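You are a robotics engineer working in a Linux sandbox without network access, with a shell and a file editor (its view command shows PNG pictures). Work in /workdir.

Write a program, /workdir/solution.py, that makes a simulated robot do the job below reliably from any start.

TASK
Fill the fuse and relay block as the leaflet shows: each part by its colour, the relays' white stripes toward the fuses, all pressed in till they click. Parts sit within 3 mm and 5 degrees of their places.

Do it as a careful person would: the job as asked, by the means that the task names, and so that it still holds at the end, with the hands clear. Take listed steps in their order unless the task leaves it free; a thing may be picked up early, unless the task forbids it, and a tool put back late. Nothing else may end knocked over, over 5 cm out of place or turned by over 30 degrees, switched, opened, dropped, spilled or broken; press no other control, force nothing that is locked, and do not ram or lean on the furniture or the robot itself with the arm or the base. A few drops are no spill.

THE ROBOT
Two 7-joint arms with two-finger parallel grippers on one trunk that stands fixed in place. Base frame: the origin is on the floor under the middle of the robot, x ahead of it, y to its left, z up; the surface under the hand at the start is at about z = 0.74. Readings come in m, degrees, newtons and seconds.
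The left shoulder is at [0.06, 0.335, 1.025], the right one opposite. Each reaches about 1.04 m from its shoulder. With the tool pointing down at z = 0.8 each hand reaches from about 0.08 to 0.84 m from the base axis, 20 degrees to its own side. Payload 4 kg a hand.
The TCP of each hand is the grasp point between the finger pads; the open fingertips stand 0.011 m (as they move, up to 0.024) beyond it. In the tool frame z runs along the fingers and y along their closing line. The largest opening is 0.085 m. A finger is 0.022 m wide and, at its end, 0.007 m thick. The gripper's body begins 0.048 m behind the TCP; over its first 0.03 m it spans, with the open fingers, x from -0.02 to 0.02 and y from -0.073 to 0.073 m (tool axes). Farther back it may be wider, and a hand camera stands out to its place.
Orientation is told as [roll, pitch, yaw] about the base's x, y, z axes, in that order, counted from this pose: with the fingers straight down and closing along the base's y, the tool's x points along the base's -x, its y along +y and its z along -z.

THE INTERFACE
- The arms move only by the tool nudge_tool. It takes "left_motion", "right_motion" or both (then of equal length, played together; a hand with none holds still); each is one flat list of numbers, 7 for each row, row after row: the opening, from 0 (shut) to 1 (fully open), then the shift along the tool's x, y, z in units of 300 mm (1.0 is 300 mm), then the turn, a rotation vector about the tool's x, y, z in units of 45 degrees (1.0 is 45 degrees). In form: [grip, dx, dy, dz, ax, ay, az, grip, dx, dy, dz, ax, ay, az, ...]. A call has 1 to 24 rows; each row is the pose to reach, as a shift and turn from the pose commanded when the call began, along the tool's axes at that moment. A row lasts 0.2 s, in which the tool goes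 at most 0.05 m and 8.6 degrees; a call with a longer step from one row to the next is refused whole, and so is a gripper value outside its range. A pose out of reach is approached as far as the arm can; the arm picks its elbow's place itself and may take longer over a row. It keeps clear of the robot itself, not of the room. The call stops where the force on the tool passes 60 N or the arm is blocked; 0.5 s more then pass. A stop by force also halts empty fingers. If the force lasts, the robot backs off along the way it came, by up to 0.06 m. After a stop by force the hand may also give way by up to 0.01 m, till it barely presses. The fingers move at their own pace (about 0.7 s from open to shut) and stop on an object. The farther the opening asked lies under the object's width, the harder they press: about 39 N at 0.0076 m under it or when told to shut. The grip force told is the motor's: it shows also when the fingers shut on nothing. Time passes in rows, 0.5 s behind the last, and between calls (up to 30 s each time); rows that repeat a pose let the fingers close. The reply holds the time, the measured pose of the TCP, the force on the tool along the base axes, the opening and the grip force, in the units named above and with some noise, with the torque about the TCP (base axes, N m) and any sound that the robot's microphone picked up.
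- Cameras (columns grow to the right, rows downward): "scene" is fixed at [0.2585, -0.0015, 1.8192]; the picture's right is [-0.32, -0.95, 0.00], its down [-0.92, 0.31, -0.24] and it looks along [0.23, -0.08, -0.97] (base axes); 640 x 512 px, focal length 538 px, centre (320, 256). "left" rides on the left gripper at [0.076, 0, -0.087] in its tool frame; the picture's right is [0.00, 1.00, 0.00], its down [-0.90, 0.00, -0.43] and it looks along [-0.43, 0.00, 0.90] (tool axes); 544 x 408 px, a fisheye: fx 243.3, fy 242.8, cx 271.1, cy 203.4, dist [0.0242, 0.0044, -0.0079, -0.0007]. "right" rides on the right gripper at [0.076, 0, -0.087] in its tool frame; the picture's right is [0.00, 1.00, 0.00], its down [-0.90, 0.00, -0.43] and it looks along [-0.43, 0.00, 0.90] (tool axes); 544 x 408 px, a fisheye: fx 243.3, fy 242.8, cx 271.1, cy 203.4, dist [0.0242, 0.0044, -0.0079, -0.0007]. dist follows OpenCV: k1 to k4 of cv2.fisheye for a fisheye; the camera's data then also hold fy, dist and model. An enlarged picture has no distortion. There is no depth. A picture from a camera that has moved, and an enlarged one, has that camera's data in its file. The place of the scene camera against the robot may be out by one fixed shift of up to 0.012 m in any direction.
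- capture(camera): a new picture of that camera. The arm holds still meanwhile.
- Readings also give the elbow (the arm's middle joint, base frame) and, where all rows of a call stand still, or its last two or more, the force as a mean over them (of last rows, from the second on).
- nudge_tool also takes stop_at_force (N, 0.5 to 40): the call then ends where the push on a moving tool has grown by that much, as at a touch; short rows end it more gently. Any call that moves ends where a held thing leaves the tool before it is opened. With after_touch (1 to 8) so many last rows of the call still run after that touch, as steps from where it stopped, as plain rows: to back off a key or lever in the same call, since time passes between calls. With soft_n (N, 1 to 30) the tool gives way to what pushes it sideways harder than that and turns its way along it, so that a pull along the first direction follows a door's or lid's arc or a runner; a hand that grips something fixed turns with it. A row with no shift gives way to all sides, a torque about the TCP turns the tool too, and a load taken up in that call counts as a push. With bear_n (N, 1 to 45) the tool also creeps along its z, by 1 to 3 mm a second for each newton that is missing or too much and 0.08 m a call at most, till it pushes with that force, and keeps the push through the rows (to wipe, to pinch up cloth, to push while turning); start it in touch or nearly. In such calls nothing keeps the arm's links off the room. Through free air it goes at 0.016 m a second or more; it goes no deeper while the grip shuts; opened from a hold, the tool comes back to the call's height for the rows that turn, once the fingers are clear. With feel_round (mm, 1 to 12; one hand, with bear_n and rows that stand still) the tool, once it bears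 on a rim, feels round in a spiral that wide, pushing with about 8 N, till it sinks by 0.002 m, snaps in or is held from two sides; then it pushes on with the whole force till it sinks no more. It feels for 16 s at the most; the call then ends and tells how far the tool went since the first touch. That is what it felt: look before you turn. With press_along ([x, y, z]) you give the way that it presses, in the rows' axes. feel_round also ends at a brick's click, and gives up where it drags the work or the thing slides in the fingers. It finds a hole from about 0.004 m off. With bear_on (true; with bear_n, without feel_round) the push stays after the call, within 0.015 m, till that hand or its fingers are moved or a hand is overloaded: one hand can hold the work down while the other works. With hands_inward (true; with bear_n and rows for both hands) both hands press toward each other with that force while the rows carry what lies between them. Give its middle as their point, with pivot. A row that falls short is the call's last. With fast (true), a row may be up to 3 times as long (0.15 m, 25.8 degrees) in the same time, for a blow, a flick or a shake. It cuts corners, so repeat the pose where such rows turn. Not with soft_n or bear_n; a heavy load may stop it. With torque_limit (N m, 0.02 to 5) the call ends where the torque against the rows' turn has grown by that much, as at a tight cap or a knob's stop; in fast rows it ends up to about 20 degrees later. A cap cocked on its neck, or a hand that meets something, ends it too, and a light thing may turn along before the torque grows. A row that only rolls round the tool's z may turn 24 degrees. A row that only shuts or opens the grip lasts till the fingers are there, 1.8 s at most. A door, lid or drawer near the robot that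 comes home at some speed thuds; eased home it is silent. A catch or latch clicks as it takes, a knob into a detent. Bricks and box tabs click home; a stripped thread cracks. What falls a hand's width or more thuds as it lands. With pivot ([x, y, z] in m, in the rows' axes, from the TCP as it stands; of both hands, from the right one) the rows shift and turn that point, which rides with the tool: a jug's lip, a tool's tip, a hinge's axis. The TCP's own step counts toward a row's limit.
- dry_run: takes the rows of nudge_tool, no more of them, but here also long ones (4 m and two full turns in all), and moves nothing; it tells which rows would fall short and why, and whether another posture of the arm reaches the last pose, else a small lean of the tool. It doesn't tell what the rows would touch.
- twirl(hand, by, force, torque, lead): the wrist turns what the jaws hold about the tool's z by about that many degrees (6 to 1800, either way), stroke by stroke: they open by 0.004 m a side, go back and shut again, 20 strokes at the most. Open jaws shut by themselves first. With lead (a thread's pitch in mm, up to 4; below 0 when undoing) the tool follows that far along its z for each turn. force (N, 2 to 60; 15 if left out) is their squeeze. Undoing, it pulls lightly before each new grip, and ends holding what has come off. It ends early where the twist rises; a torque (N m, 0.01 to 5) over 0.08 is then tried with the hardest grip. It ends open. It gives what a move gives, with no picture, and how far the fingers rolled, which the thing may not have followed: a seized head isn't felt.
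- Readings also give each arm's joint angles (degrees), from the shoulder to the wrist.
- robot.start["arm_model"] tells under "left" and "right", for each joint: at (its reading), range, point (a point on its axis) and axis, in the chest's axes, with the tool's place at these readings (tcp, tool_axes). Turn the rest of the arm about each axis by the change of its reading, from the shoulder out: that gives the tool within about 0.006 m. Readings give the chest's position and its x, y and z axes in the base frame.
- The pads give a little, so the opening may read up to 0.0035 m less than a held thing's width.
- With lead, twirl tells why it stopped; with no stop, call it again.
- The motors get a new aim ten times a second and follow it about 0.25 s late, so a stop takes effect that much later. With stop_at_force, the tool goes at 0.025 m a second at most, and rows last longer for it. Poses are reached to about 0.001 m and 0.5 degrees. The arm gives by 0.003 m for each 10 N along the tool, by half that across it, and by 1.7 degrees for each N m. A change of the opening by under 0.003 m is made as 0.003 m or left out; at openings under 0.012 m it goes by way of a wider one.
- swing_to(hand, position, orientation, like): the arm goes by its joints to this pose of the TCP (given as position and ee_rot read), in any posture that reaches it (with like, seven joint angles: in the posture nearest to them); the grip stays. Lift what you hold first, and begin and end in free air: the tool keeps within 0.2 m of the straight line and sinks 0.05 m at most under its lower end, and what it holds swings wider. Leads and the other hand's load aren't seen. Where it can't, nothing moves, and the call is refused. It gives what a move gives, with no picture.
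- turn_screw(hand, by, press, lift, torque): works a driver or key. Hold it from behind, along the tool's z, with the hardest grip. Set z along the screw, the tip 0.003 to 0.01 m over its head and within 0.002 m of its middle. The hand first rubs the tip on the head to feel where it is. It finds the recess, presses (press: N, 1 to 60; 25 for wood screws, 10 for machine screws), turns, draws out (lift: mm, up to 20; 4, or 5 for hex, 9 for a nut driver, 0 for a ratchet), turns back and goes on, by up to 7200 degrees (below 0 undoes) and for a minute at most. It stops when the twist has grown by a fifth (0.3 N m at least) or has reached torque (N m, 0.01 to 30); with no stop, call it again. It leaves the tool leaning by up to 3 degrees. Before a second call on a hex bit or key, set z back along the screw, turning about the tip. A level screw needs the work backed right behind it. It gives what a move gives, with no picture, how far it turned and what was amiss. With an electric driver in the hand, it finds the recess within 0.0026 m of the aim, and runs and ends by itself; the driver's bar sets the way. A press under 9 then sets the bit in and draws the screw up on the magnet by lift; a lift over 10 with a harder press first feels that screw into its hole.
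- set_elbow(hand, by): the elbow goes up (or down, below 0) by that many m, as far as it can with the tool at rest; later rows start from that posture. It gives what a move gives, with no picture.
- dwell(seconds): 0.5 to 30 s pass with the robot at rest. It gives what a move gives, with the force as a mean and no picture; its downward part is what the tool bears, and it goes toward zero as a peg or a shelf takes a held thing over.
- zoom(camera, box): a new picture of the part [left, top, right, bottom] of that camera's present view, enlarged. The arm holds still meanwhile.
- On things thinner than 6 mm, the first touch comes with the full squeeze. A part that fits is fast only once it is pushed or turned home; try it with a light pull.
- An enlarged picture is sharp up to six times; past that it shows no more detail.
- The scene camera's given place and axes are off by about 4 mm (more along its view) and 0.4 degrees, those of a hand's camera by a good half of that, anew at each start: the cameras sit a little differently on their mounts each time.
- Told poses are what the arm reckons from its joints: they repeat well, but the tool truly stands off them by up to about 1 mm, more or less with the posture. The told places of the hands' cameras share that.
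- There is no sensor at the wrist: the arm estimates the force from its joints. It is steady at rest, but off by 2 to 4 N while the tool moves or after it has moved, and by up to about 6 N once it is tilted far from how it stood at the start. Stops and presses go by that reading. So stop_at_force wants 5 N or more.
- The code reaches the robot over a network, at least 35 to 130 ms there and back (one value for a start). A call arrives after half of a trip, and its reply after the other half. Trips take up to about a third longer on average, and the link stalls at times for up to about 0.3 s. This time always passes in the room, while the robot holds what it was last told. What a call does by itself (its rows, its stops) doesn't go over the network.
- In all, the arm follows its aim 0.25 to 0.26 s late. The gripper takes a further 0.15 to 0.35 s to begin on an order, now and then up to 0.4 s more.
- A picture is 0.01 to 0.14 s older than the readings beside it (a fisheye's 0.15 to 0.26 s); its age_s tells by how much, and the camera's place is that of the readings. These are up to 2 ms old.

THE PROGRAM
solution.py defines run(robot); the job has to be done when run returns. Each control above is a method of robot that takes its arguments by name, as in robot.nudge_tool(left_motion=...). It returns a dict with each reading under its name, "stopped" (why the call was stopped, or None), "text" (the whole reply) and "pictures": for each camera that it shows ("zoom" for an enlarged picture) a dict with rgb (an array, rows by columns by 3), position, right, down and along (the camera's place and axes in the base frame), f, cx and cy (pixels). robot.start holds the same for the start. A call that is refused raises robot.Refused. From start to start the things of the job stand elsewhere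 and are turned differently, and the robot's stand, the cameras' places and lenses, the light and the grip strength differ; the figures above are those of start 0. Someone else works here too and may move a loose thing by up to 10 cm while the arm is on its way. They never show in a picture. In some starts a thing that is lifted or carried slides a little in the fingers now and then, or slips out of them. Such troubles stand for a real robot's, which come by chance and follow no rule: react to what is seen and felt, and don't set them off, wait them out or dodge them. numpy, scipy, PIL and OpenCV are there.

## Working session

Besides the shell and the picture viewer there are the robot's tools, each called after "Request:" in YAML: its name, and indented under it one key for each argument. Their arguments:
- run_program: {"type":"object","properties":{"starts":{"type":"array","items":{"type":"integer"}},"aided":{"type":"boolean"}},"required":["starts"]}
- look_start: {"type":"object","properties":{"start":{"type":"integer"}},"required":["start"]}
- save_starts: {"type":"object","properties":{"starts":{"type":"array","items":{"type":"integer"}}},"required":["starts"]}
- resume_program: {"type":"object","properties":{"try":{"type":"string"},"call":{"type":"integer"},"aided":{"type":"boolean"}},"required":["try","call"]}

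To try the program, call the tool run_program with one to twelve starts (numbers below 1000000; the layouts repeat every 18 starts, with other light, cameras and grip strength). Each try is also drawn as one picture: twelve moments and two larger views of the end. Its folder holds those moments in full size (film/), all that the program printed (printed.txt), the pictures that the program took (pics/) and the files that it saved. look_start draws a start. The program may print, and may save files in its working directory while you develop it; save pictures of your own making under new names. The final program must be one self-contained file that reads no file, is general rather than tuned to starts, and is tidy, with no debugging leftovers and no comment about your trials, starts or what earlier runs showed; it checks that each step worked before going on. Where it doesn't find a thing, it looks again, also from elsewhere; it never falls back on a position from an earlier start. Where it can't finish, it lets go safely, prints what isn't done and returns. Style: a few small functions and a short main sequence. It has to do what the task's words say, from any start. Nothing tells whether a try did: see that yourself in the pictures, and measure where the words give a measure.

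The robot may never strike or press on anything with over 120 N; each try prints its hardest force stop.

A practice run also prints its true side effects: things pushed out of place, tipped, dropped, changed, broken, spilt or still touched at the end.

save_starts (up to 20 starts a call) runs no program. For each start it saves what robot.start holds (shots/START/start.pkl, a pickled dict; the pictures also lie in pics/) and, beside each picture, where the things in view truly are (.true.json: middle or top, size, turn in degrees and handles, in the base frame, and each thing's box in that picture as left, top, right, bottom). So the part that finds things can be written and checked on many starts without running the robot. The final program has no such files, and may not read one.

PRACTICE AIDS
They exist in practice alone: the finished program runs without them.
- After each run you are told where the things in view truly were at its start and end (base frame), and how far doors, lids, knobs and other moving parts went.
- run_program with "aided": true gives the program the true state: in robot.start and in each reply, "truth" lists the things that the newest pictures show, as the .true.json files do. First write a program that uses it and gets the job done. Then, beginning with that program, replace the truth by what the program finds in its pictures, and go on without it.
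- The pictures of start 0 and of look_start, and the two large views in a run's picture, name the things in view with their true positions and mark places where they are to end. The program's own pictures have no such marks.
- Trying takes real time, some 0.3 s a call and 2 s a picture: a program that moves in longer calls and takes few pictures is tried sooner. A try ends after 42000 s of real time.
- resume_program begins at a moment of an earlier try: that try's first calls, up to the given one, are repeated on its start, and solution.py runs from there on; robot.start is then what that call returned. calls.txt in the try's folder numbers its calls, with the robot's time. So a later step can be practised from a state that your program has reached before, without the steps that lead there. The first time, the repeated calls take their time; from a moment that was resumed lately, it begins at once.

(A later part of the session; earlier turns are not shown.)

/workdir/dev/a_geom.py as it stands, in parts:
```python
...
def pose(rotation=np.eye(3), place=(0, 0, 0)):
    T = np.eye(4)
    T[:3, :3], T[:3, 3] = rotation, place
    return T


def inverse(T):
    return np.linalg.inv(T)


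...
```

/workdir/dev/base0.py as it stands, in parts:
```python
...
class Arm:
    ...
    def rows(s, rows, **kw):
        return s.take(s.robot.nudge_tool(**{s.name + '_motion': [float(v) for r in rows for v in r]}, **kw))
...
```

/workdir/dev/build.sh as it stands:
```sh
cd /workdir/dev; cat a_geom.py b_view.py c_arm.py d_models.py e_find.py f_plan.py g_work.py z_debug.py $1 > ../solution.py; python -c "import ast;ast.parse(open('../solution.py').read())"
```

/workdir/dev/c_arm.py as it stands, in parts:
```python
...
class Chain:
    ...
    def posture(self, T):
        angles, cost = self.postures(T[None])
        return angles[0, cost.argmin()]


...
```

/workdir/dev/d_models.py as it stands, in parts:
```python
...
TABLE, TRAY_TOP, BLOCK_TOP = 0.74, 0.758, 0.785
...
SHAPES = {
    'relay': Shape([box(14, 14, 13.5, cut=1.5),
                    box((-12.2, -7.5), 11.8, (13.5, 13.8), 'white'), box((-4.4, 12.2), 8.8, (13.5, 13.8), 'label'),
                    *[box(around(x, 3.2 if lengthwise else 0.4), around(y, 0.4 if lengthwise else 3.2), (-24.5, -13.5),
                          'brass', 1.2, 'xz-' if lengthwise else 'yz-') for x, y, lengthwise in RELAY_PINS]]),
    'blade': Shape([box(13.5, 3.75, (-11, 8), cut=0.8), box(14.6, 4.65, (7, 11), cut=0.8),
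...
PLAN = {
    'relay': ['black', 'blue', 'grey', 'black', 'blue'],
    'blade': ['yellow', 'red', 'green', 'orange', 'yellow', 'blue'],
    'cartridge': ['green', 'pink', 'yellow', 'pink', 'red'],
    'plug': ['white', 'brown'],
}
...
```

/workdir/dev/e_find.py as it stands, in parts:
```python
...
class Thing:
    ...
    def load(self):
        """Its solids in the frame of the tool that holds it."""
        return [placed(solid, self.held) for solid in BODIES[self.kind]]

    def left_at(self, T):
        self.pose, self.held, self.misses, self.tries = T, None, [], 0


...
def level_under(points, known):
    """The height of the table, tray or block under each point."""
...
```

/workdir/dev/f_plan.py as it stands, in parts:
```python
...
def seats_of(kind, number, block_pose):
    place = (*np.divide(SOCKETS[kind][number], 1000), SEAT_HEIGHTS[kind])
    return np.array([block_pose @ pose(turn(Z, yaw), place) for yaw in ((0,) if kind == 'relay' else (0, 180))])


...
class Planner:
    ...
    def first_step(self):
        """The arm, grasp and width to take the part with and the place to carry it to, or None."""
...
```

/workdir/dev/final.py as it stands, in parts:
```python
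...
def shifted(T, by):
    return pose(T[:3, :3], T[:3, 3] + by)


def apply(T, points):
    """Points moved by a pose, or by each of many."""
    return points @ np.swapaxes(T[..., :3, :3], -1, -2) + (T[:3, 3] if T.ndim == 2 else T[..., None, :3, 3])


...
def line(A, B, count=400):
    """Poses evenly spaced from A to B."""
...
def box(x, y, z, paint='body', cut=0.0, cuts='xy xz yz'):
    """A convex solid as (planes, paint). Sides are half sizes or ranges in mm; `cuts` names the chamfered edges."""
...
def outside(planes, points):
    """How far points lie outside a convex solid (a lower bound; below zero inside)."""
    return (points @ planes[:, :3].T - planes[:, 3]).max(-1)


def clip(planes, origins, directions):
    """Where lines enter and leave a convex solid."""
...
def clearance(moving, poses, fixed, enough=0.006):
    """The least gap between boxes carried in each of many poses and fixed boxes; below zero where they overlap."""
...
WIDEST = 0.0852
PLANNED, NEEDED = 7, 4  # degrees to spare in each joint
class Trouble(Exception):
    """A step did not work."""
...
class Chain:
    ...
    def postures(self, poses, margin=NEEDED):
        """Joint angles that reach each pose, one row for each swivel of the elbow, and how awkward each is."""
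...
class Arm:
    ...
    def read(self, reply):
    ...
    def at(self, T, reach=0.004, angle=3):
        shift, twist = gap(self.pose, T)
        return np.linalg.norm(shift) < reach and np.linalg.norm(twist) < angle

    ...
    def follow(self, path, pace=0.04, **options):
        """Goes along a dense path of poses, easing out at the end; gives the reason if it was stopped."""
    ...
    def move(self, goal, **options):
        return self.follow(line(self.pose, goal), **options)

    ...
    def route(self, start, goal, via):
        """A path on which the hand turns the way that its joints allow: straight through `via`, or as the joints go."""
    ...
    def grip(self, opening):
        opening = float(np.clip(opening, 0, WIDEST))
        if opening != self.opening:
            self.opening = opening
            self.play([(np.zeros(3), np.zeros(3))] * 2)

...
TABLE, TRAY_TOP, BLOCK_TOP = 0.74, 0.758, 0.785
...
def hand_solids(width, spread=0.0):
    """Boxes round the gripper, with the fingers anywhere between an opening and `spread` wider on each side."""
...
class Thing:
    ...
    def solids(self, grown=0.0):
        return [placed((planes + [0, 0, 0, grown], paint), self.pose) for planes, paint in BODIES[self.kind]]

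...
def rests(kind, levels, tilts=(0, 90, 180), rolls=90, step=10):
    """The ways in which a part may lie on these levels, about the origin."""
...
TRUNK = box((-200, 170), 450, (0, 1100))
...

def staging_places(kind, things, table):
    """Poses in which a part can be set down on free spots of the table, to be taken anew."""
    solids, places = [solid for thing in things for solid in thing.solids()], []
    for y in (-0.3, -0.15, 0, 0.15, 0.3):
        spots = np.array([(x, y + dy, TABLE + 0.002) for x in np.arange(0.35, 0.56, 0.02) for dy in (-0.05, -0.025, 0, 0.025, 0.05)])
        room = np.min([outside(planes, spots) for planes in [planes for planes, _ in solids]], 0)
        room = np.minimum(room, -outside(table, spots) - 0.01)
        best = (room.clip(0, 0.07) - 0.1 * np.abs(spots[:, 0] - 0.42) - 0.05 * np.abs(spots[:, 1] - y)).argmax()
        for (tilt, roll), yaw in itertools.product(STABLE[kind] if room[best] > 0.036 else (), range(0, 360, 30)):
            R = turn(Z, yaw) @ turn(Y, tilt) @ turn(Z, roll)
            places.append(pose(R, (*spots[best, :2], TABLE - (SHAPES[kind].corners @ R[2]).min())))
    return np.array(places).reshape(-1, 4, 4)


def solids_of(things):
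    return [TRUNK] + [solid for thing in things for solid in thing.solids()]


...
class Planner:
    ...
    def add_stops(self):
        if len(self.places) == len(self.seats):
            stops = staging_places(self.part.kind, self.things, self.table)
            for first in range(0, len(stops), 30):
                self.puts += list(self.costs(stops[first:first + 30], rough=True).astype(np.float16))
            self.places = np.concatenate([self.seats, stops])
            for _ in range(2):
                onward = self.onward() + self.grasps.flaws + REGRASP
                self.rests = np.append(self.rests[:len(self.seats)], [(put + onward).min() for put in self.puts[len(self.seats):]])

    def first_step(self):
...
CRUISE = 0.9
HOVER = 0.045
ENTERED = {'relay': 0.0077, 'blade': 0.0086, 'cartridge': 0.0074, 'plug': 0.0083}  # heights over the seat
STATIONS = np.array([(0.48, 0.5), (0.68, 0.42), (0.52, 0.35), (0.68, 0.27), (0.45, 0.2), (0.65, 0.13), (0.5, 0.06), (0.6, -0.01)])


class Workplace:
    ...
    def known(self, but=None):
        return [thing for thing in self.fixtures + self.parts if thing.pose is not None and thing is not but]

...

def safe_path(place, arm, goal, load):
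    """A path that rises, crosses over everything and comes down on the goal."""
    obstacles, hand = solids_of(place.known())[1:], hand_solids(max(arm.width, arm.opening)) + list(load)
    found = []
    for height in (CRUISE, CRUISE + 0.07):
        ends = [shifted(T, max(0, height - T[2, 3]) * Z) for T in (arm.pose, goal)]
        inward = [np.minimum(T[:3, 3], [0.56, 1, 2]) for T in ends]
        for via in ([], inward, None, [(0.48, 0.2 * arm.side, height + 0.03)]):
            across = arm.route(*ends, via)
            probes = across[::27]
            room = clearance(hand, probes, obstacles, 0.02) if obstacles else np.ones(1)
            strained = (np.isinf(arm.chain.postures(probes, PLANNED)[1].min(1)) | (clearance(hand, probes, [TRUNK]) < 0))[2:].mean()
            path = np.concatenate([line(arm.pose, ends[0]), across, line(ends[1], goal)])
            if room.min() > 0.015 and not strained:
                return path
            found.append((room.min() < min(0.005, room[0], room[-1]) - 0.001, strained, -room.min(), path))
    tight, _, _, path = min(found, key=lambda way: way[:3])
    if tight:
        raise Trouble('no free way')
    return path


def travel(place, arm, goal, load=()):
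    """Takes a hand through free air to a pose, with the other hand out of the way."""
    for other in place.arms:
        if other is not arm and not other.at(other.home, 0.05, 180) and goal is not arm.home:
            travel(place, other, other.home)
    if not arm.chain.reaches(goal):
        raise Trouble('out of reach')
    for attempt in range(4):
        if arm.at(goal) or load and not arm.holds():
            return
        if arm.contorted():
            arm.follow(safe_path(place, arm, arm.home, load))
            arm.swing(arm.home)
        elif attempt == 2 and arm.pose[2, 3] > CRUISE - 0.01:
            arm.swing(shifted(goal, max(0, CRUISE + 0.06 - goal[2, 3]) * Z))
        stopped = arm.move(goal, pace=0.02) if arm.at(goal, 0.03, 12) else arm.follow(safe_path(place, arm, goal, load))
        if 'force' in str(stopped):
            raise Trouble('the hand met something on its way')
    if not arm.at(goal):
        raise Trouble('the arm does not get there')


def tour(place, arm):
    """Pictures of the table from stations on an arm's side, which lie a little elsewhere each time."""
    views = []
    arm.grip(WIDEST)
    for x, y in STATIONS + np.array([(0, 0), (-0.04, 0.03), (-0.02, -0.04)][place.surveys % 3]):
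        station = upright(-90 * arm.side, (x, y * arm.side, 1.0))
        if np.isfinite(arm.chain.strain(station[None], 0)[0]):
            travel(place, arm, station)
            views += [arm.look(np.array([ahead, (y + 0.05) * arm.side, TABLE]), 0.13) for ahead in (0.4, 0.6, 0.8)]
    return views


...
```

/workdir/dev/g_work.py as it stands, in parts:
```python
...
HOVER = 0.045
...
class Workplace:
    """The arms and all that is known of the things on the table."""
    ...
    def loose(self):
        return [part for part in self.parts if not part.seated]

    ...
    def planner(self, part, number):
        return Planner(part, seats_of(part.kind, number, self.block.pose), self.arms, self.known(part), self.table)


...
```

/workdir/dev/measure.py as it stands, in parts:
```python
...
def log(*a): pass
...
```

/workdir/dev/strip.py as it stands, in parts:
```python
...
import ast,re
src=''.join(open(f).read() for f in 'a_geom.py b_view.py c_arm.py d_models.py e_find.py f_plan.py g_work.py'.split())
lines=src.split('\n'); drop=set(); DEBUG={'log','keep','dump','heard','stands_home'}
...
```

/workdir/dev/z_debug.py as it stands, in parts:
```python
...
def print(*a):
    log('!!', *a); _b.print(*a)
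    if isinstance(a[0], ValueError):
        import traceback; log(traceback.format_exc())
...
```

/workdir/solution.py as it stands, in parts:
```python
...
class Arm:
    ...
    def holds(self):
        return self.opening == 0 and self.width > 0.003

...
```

View /workdir/pics/z0.png

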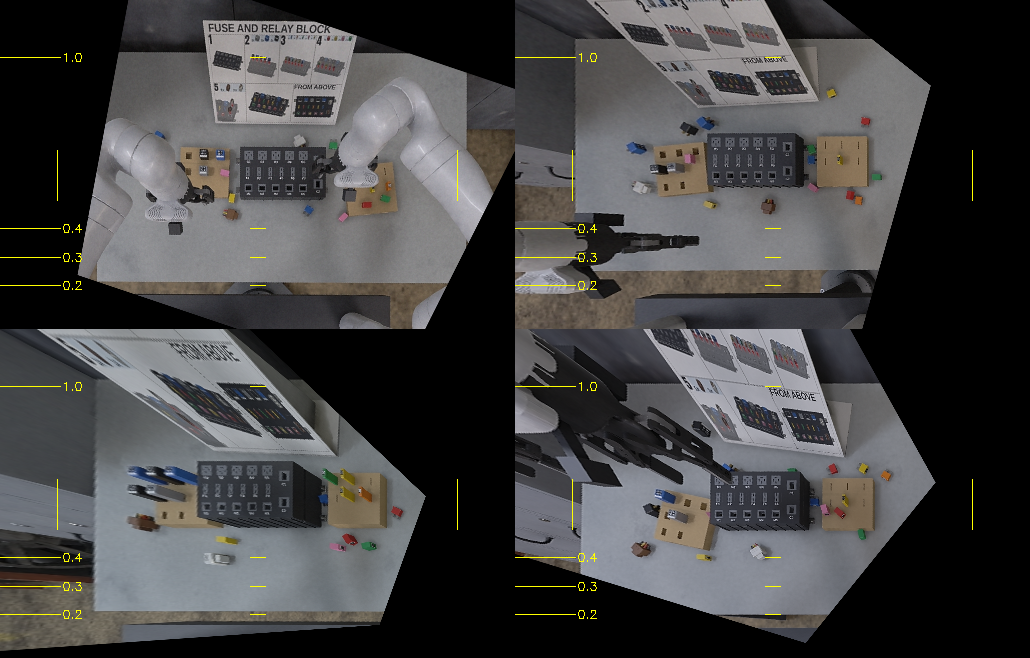

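```bash
cd /workdir/dev; mkdir -p old6; cp [a-g]_*.py final.py old6/; cat ed.py; python - <<'E'
from ed import *
def rep(f,a,b):
    s=open(f).read(); assert s.count(a)==1,(f,a,s.count(a)); open(f,'w').write(s.replace(a,b))
s=open('g_work.py').read()
i,j=s.index('def safe_path'),s.index('def travel')
new='''def hug(path, solids, obstacles):
    """The path at the least height that clears the obstacles, so that a part that slips has little way to fall."""
    heights, probes = path[:, 2, 3].min() + np.arange(0, 0.15, 0.005), path[::9]
    raised = np.tile(probes, (len(heights), 1, 1, 1))
    raised[..., 2, 3] = heights[:, None]
    tight = clearance(solids, raised.reshape(-1, 4, 4), obstacles, 0.02).reshape(len(heights), -1) < ROOM + 0.001
    needed = np.where(tight, heights[:, None] + 0.005, heights[0]).max(0)
    needed[[0, -1]] = np.maximum(needed[[0, -1]], path[[0, -1], 2, 3])
    tracks = apply(path, np.array([(0, 0, 0), (0, 0.07, -0.04), (0.1, 0, -0.12)]))[..., :2]
    run = np.append(0, np.cumsum(np.linalg.norm(np.diff(tracks, axis=0), axis=2).max(1)))
    path = path.copy()
    path[:, 2, 3] = (needed - (np.abs(run[:, None] - run[::9]) - 0.02).clip(0)).max(1)
    return path


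def safe_path(place, arm, goal, load):
    """A path that rises, crosses over everything and comes down on the goal. A load is kept low where it can be."""
    obstacles, hand = solids_of(place.known())[1:], hand_solids(max(arm.width, arm.opening)) + list(load)
    strays = [LOOSE_LAYER] + [solid for thing in place.known() if thing.kind == 'tray' for solid in thing.solids(0.016)]
    found = []
    for height in (TABLE, CRUISE, CRUISE + 0.07)[not load:]:
        ends = [shifted(T, max(0, height - T[2, 3]) * Z) for T in (arm.pose, goal)]
        inward = [np.minimum(T[:3, 3], [0.56, 1, 2]) for T in ends]
        for via in ([], inward, None, [(0.48, 0.2 * arm.side, height + 0.03)]):
            across = arm.route(*ends, via)
            if height < CRUISE:
                across = hug(across, hand, obstacles + strays)
            probes = across[::27]
            room = clearance(hand, probes, obstacles, 0.02) if obstacles else np.ones(1)
            strained = (np.isinf(arm.chain.postures(probes, PLANNED)[1].min(1)) | (clearance(hand, probes, [TRUNK]) < 0))[2:].mean()
            path = np.concatenate([line(arm.pose, across[0]), across, line(across[-1], goal)])
            if room.min() > ROOM and not strained:
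                if load:
                    log(' way', height, via if via is None else len(via), across[::111, 2, 3], across[:, 0, 3].min().round(3))
                return path
            tight = room.min() < min(0.005, room[0], room[-1]) - 0.001
            found.append((tight, height < CRUISE, strained, -room.min(), path))
    tight, *_, path = min(found, key=lambda way: way[:4])
    log('route', bool(load), np.array([(w[2], -w[3]) for w in found]).ravel().round(3))
    if tight:
        raise Trouble('no free way')
    return path


'''
open('g_work.py','w').write(s[:i]+new+s[j:])
rep('g_work.py','HOVER = 0.045\n',"HOVER = 0.045\nROOM = 0.015\nLOOSE_LAYER = box((0, 1200), 900, (700, 1000 * TABLE + 16))  # where a part may lie unseen\n")
rep('g_work.py',"""        stopped = arm.move(goal, pace=0.02) if arm.at(goal, 0.03, 12) else arm.follow(safe_path(place, arm, goal, load))
""","""        near = arm.at(goal, 0.03, 12)
        stopped = arm.follow(line(arm.pose, goal) if near else safe_path(place, arm, goal, load), 0.02 if near or load else 0.04)
""")
rep('g_work.py',"""    views = []
    arm.grip(WIDEST)
    for x, y in STATIONS""","""    views = []
    arm.grip(max(arm.opening, 0.015))
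    for x, y in STATIONS""")
rep('g_work.py',"""            travel(place, arm, station)
""","""            travel(place, arm, station)
            arm.grip(WIDEST)
""")
rep('f_plan.py',"""        room = np.min([outside(planes, spots) for planes in [planes for planes, _ in solids]], 0)
        room = np.minimum(room, -outside(table, spots) - 0.01)
        best = (room.clip(0, 0.07) - 0.1 * np.abs(spots[:, 0] - 0.42) - 0.05 * np.abs(spots[:, 1] - y)).argmax()
""","""        room = np.min([-outside(table, spots) - 0.01] + [outside(planes, spots) for planes, _ in solids], 0)
        best = (room.clip(0, 0.07) - 0.15 * brink(table, spots) - 0.05 * np.abs(spots[:, 1] - y)).argmax()
""")
rep('f_plan.py',"def staging_places(",'''def brink(table, spots):
    """By how much spots are too near the table's edge for a part that falls there."""
    return (outside(table, spots) + 0.19).clip(0)


def staging_places(''')
rep('f_plan.py',"""                self.rests = np.append(self.rests[:len(self.seats)], [(put + onward).min() for put in self.puts[len(self.seats):]])
""","""                rests = [(put + onward).min() for put in self.puts[len(self.seats):]] + 15 * brink(self.table, stops[:, :3, 3])
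                self.rests = np.append(self.rests[:len(self.seats)], rests)
""".replace("                rests =","                costs =").replace("], rests)","], costs)"))
E
python strip.py; cat t20.py | head -50
```

```text
def sub(f,a,b):
    s=open(f).read(); assert s.count(a)==1,(f,a,s.count(a)); open(f,'w').write(s.replace(a,b))
def between(f,a,b,new):
    s=open(f).read(); i=s.index(a); j=s.index(b,i) if b else len(s); open(f,'w').write(s[:i]+new+s[j:])
unused globals set()
unused attrs set()
1646 lines; longest 135 ; long functions [(22, 'find_fixture'), (22, 'postures'), (24, 'calibrate'), (24, 'safe_path'), (25, 'take'), (26, 'grasp_costs'), (27, 'press'), (29, 'insert')]
# synthetic placements: how often is there no way?
from measure import *
import sys,time
F=pickle.load(open('fixed2.pkl','rb')); rng=np.random.default_rng(int(sys.argv[1])); N=int(sys.argv[2])
pool={k:[] for k in PLAN}; L=[]
for k in range(18):
    fx=[Thing(*t) for t in F[k][0]]; parts=[Thing(*t[:3]) for t in pickle.load(open(f'parts/parts{k}.pkl','rb'))]; L.append((fx,parts))
    for p in parts:
        if level_under(p.pose[None,:3,3],fx)[0]==TABLE and np.abs(p.pose[2,:3]).max()>0.995: pool[p.kind].append((p.pose,fx[0].pose[:3,3]))
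class R: pass
def arms_of(k):
    r=R(); r.start=pickle.load(open(f'/workdir/shots/{k}/start.pkl','rb')); return [Arm(r,'left'),Arm(r,'right')]
out=[];tot=0
while len(out)<N:
    k=rng.integers(18); fx,parts=L[k]; kind=rng.choice(['relay']*42+['blade']*61+['cartridge']*64+['plug']*36)
    T,b=pool[kind][rng.integers(len(pool[kind]))]
    T=pose(turn(Z,rng.uniform(0,360))@T[:3,:3],T[:3,3]-b+fx[0].pose[:3,3]+[*rng.normal(0,0.025,2),0])
    if outside(F[k][1],T[:3,3])>-0.03 or level_under(T[None,:3,3],fx)[0]>TABLE: continue
    others=[p for p in parts if list(PLAN).index(p.kind)>list(PLAN).index(kind)]
    g=clearance(BODIES[kind],T[None],solids_of(fx),0.05)[0]
    if g<0 or others and clearance(BODIES[kind],T[None],solids_of(others),0.05)[0]<0.01: continue
    tot+=1
    if g>0.02 and rng.random()>0.1: continue
    p=Thing(kind,'x',T); t0=time.time()
    pl=Planner(p,seats_of(kind,rng.integers(len(PLAN[kind])),fx[0].pose),arms_of(k),fx+others,F[k][1])
    res='take' if np.isfinite(pl.costs(T[None])).any() else 'drag' if pl.drag() else 'NONE'
    out.append((k,kind,T,res,g)); 
    if res=='NONE': print(k,kind,T[:3,3],(T[:3,3]-fx[0].pose[:3,3]),T[2,:3].round(1),round(g*1e3),flush=True)
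import collections; print(tot,collections.Counter((o[1],o[3],o[4]>0.02) for o in out))
pickle.dump(out,open(f'/tmp/syn{sys.argv[1]}.pkl','wb'))
```

```bash
cd /workdir/dev; cat measure.py | head -12; cat > t30.py <<'E'
# offline: plans and loaded paths for whole layouts
import sys,time,pickle
src=''.join(open(sys.argv[1]+'/'+f).read() for f in 'a_geom.py b_view.py c_arm.py d_models.py e_find.py f_plan.py g_work.py'.split())
LOG=[]
def log(*a): LOG.append(a)
exec(src)
np.set_printoptions(precision=3,suppress=True,linewidth=200)
F=pickle.load(open('fixed2.pkl','rb'))
class R: Refused=KeyError
for k in map(int,sys.argv[2:]):
    r=R(); r.start=pickle.load(open(f'/workdir/shots/{k}/start.pkl','rb')); W=Workplace(r)
    W.fixtures=[Thing(*t) for t in F[k][0]]; W.block=W.fixtures[0]; W.table=F[k][1]
    W.parts=[Thing(*t[:3]) for t in pickle.load(open(f'parts/parts{k}.pkl','rb'))]
    st=[];steps=0;none=0;xs=[];tm=0
    for kind in PLAN:
      for n,c in enumerate(PLAN[kind]):
        p=[p for p in W.loose() if (p.kind,p.colour)==(kind,c)][0]
        for _ in range(4):
            s=W.planner(p,n).first_step()
            if not s: none+=1; break
            arm,g,w,target=s; arm.pose=shifted(p.pose@g,HOVER*Z); arm.angles=arm.chain.posture(arm.pose); arm.width=w; arm.opening=0
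            p.held,p.pose=inverse(g),None; t0=time.time()
            path=safe_path(W,arm,shifted(target@g,0.035*Z),p.load()); tm=max(tm,time.time()-t0); steps+=1
            P=(path@p.held)[400:1400:10]; low=apply(P,SHAPES[kind].corners)[...,2].min(1)-level_under(P[:,:3,3],W.known())
            room=clearance(hand_solids(w)+p.load(),path[400:1400],solids_of(W.known())[1:],0.03).min()
            st.append((low.mean(),low.max(),P[:,0,3].min(),room,LOG[-1][0]==' way' and LOG[-1][1]<CRUISE if LOG else 0))
            p.left_at(target)
            if target[2,3]>BLOCK_TOP: break
            xs.append(target[:2,3].round(2).tolist())
        p.left_at(seats_of(kind,n,W.block.pose)[0]); p.seated=True; p.socket=n
    st=np.array(st); print(k,'steps',steps,'none',none,'low',int(st[:,4].sum()),'fall mean/max',st[:,0].mean().round(3),st[:,1].max().round(3),'minx',st[:,2].min().round(3),'room',st[:,3].min().round(4),'t',round(tm,2),sorted(set(map(tuple,xs)))[:7],flush=True)
E
nproc; export OMP_NUM_THREADS=1 OPENBLAS_NUM_THREADS=1; (python t30.py . 0 4 8 > /tmp/a1 2>&1 & python t30.py . 16 7 11 > /tmp/a2 2>&1 & python t30.py old6 0 4 8 > /tmp/b1 2>&1 & python t30.py old6 16 7 11 > /tmp/b2 2>&1; wait); cat /tmp/a1 /tmp/a2; echo; cat /tmp/b1 /tmp/b2
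```

```text
"""dev: bundle fit of dims / poses / camera mount"""
import pickle
exec(open('/workdir/dev/a_geom.py').read()); exec(open('/workdir/dev/b_view.py').read())
from mont import mont
def T6(v): return pose(Rotation.from_rotvec(v[3:]).as_matrix(), v[:3])
def rgb_of(v): return np.clip(np.exp(v.image*1e-4)-25,0,255).astype('uint8')
def draw(view, shape, T, col=(255,255,0), im=None, gain=1.3):
    im=np.clip(rgb_of(view)*float(gain),0,255).astype('uint8') if im is None else im
    i,o=shape.seen_from(apply(inverse(T),view.eye))
    P=apply(T,shape.points[i]); ok=view.shows(P)
    for (u,v),s in zip(view.project(P)[ok],o[ok]): cv2.circle(im,(int(round(u*8)),int(round(v*8))),8,col if s else (0,255,255),-1,cv2.LINE_AA,3)
    return im
2
Traceback (most recent call last):
  File "/workdir/dev/t30.py", line 11, in <module>
    r=R(); r.start=pickle.load(open(f'/workdir/shots/{k}/start.pkl','rb')); W=Workplace(r)
                                                                              ~~~~~~~~~^^^
  File "<string>", line 1236, in __init__
  File "<string>", line 398, in __init__
  File "<string>", line 412, in read
NameError: name 'heard' is not defined
Traceback (most recent call last):
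  File "/workdir/dev/t30.py", line 11, in <module>
    r=R(); r.start=pickle.load(open(f'/workdir/shots/{k}/start.pkl','rb')); W=Workplace(r)
                                                                              ~~~~~~~~~^^^
  File "<string>", line 1236, in __init__
  File "<string>", line 398, in __init__
  File "<string>", line 412, in read
NameError: name 'heard' is not defined

Traceback (most recent call last):
  File "/workdir/dev/t30.py", line 11, in <module>
    r=R(); r.start=pickle.load(open(f'/workdir/shots/{k}/start.pkl','rb')); W=Workplace(r)
                                                                              ~~~~~~~~~^^^
  File "<string>", line 1229, in __init__
  File "<string>", line 398, in __init__
  File "<string>", line 412, in read
NameError: name 'heard' is not defined
Traceback (most recent call last):
  File "/workdir/dev/t30.py", line 11, in <module>
    r=R(); r.start=pickle.load(open(f'/workdir/shots/{k}/start.pkl','rb')); W=Workplace(r)
                                                                              ~~~~~~~~~^^^
  File "<string>", line 1229, in __init__
  File "<string>", line 398, in __init__
  File "<string>", line 412, in read
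NameError: name 'heard' is not defined
```

```bash
cd /workdir/dev; sed -i 's/^exec(src)/def heard(*a): pass\nexec(src)/' t30.py; export OMP_NUM_THREADS=1 OPENBLAS_NUM_THREADS=1; (python t30.py . 0 4 8 16 > /tmp/a1 2>&1 & python t30.py old6 0 4 8 16 > /tmp/b1 2>&1 ; wait); cat /tmp/a1; echo; cat /tmp/b1
```

```text
0 steps 27 none 0 low 27 fall mean/max 0.044 0.092 minx 0.425 room 0.0159 t 0.3 [(0.43, -0.15), (0.43, 0.0)]
4 steps 23 none 1 low 23 fall mean/max 0.044 0.092 minx 0.47 room 0.0158 t 0.11 [(0.47, -0.15), (0.47, -0.12), (0.47, 0.1)]
8 steps 22 none 0 low 22 fall mean/max 0.044 0.092 minx 0.387 room 0.0159 t 0.11 [(0.43, -0.15), (0.43, 0.0)]
16 steps 27 none 0 low 27 fall mean/max 0.044 0.092 minx 0.403 room 0.0157 t 0.09 [(0.43, -0.2), (0.43, -0.05), (0.43, 0.15)]

0 steps 27 none 0 low 0 fall mean/max 0.108 0.138 minx 0.37 room 0.03 t 0.01 [(0.37, -0.15), (0.37, 0.15), (0.41, -0.15), (0.41, 0.0)]
4 steps 23 none 1 low 0 fall mean/max 0.106 0.137 minx 0.39 room 0.03 t 0.01 [(0.39, 0.02), (0.41, -0.3), (0.41, -0.15)]
8 steps 22 none 0 low 0 fall mean/max 0.103 0.137 minx 0.387 room 0.03 t 0.01 [(0.41, -0.15), (0.41, 0.0)]
16 steps 27 none 0 low 0 fall mean/max 0.106 0.138 minx 0.39 room 0.03 t 0.01 [(0.39, -0.3), (0.41, -0.15), (0.41, 0.15)]
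```

```bash
cd /workdir/dev; cat > y_drop2.py <<'E'


_travel, _rng, _dropped = travel, np.random.default_rng(), set()
def _things(arm):
    t = arm.robot.capture(camera='scene').get('truth') or []
    return t['things'] if isinstance(t, dict) else t
def travel(place, arm, goal, load=()):
    part = [p for p in place.parts if p.held is not None]
    if load and not place.in_doubt and arm.holds() and not arm.at(goal, 0.06, 25) and id(part[0]) not in _dropped and _rng.random() < 0.36:
        part = part[0]; _dropped.add(id(part))
        path = safe_path(place, arm, goal, load)[:400 + int(1000 * _rng.uniform(0.15, 1))]
        nudge, real, w = arm.robot.nudge_tool, arm.robot, arm.width
        class Fake:
            def nudge_tool(self, **kw):
                key = f'{arm.name}_motion'; rows = np.reshape(kw[key], (-1, 7))
                end = arm.pose[:3, 3] + arm.pose[:3, :3] @ rows[-1, 1:4] * 0.3
                if np.linalg.norm(end - path[-1, :3, 3]) < 0.002:
                    rows[-5:, 0] = (w + 0.012) / WIDEST
                return nudge(**{key: rows.ravel().tolist()})
        arm.robot = Fake(); arm.follow(path, 0.02); arm.robot = real
        arm.opening = 1; arm.grip(0)
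        near = [(round(float(np.linalg.norm(np.array(t['centre'][:2]) - path[-1, :2, 3])), 3), t['centre'], t.get('tilt')) for t in _things(arm) if part.colour in t['name'] and part.kind in t['name']
                and not any(o.pose is not None and np.linalg.norm(o.pose[:2, 3] - t['centre'][:2]) < 0.009 for o in place.parts)]
        log('DROPPED', part, path[-1, :3, 3], near, arm.width)
        return
    return _travel(place, arm, goal, load)
E
bash build.sh y_drop2.py
```

```text
(no output)
```

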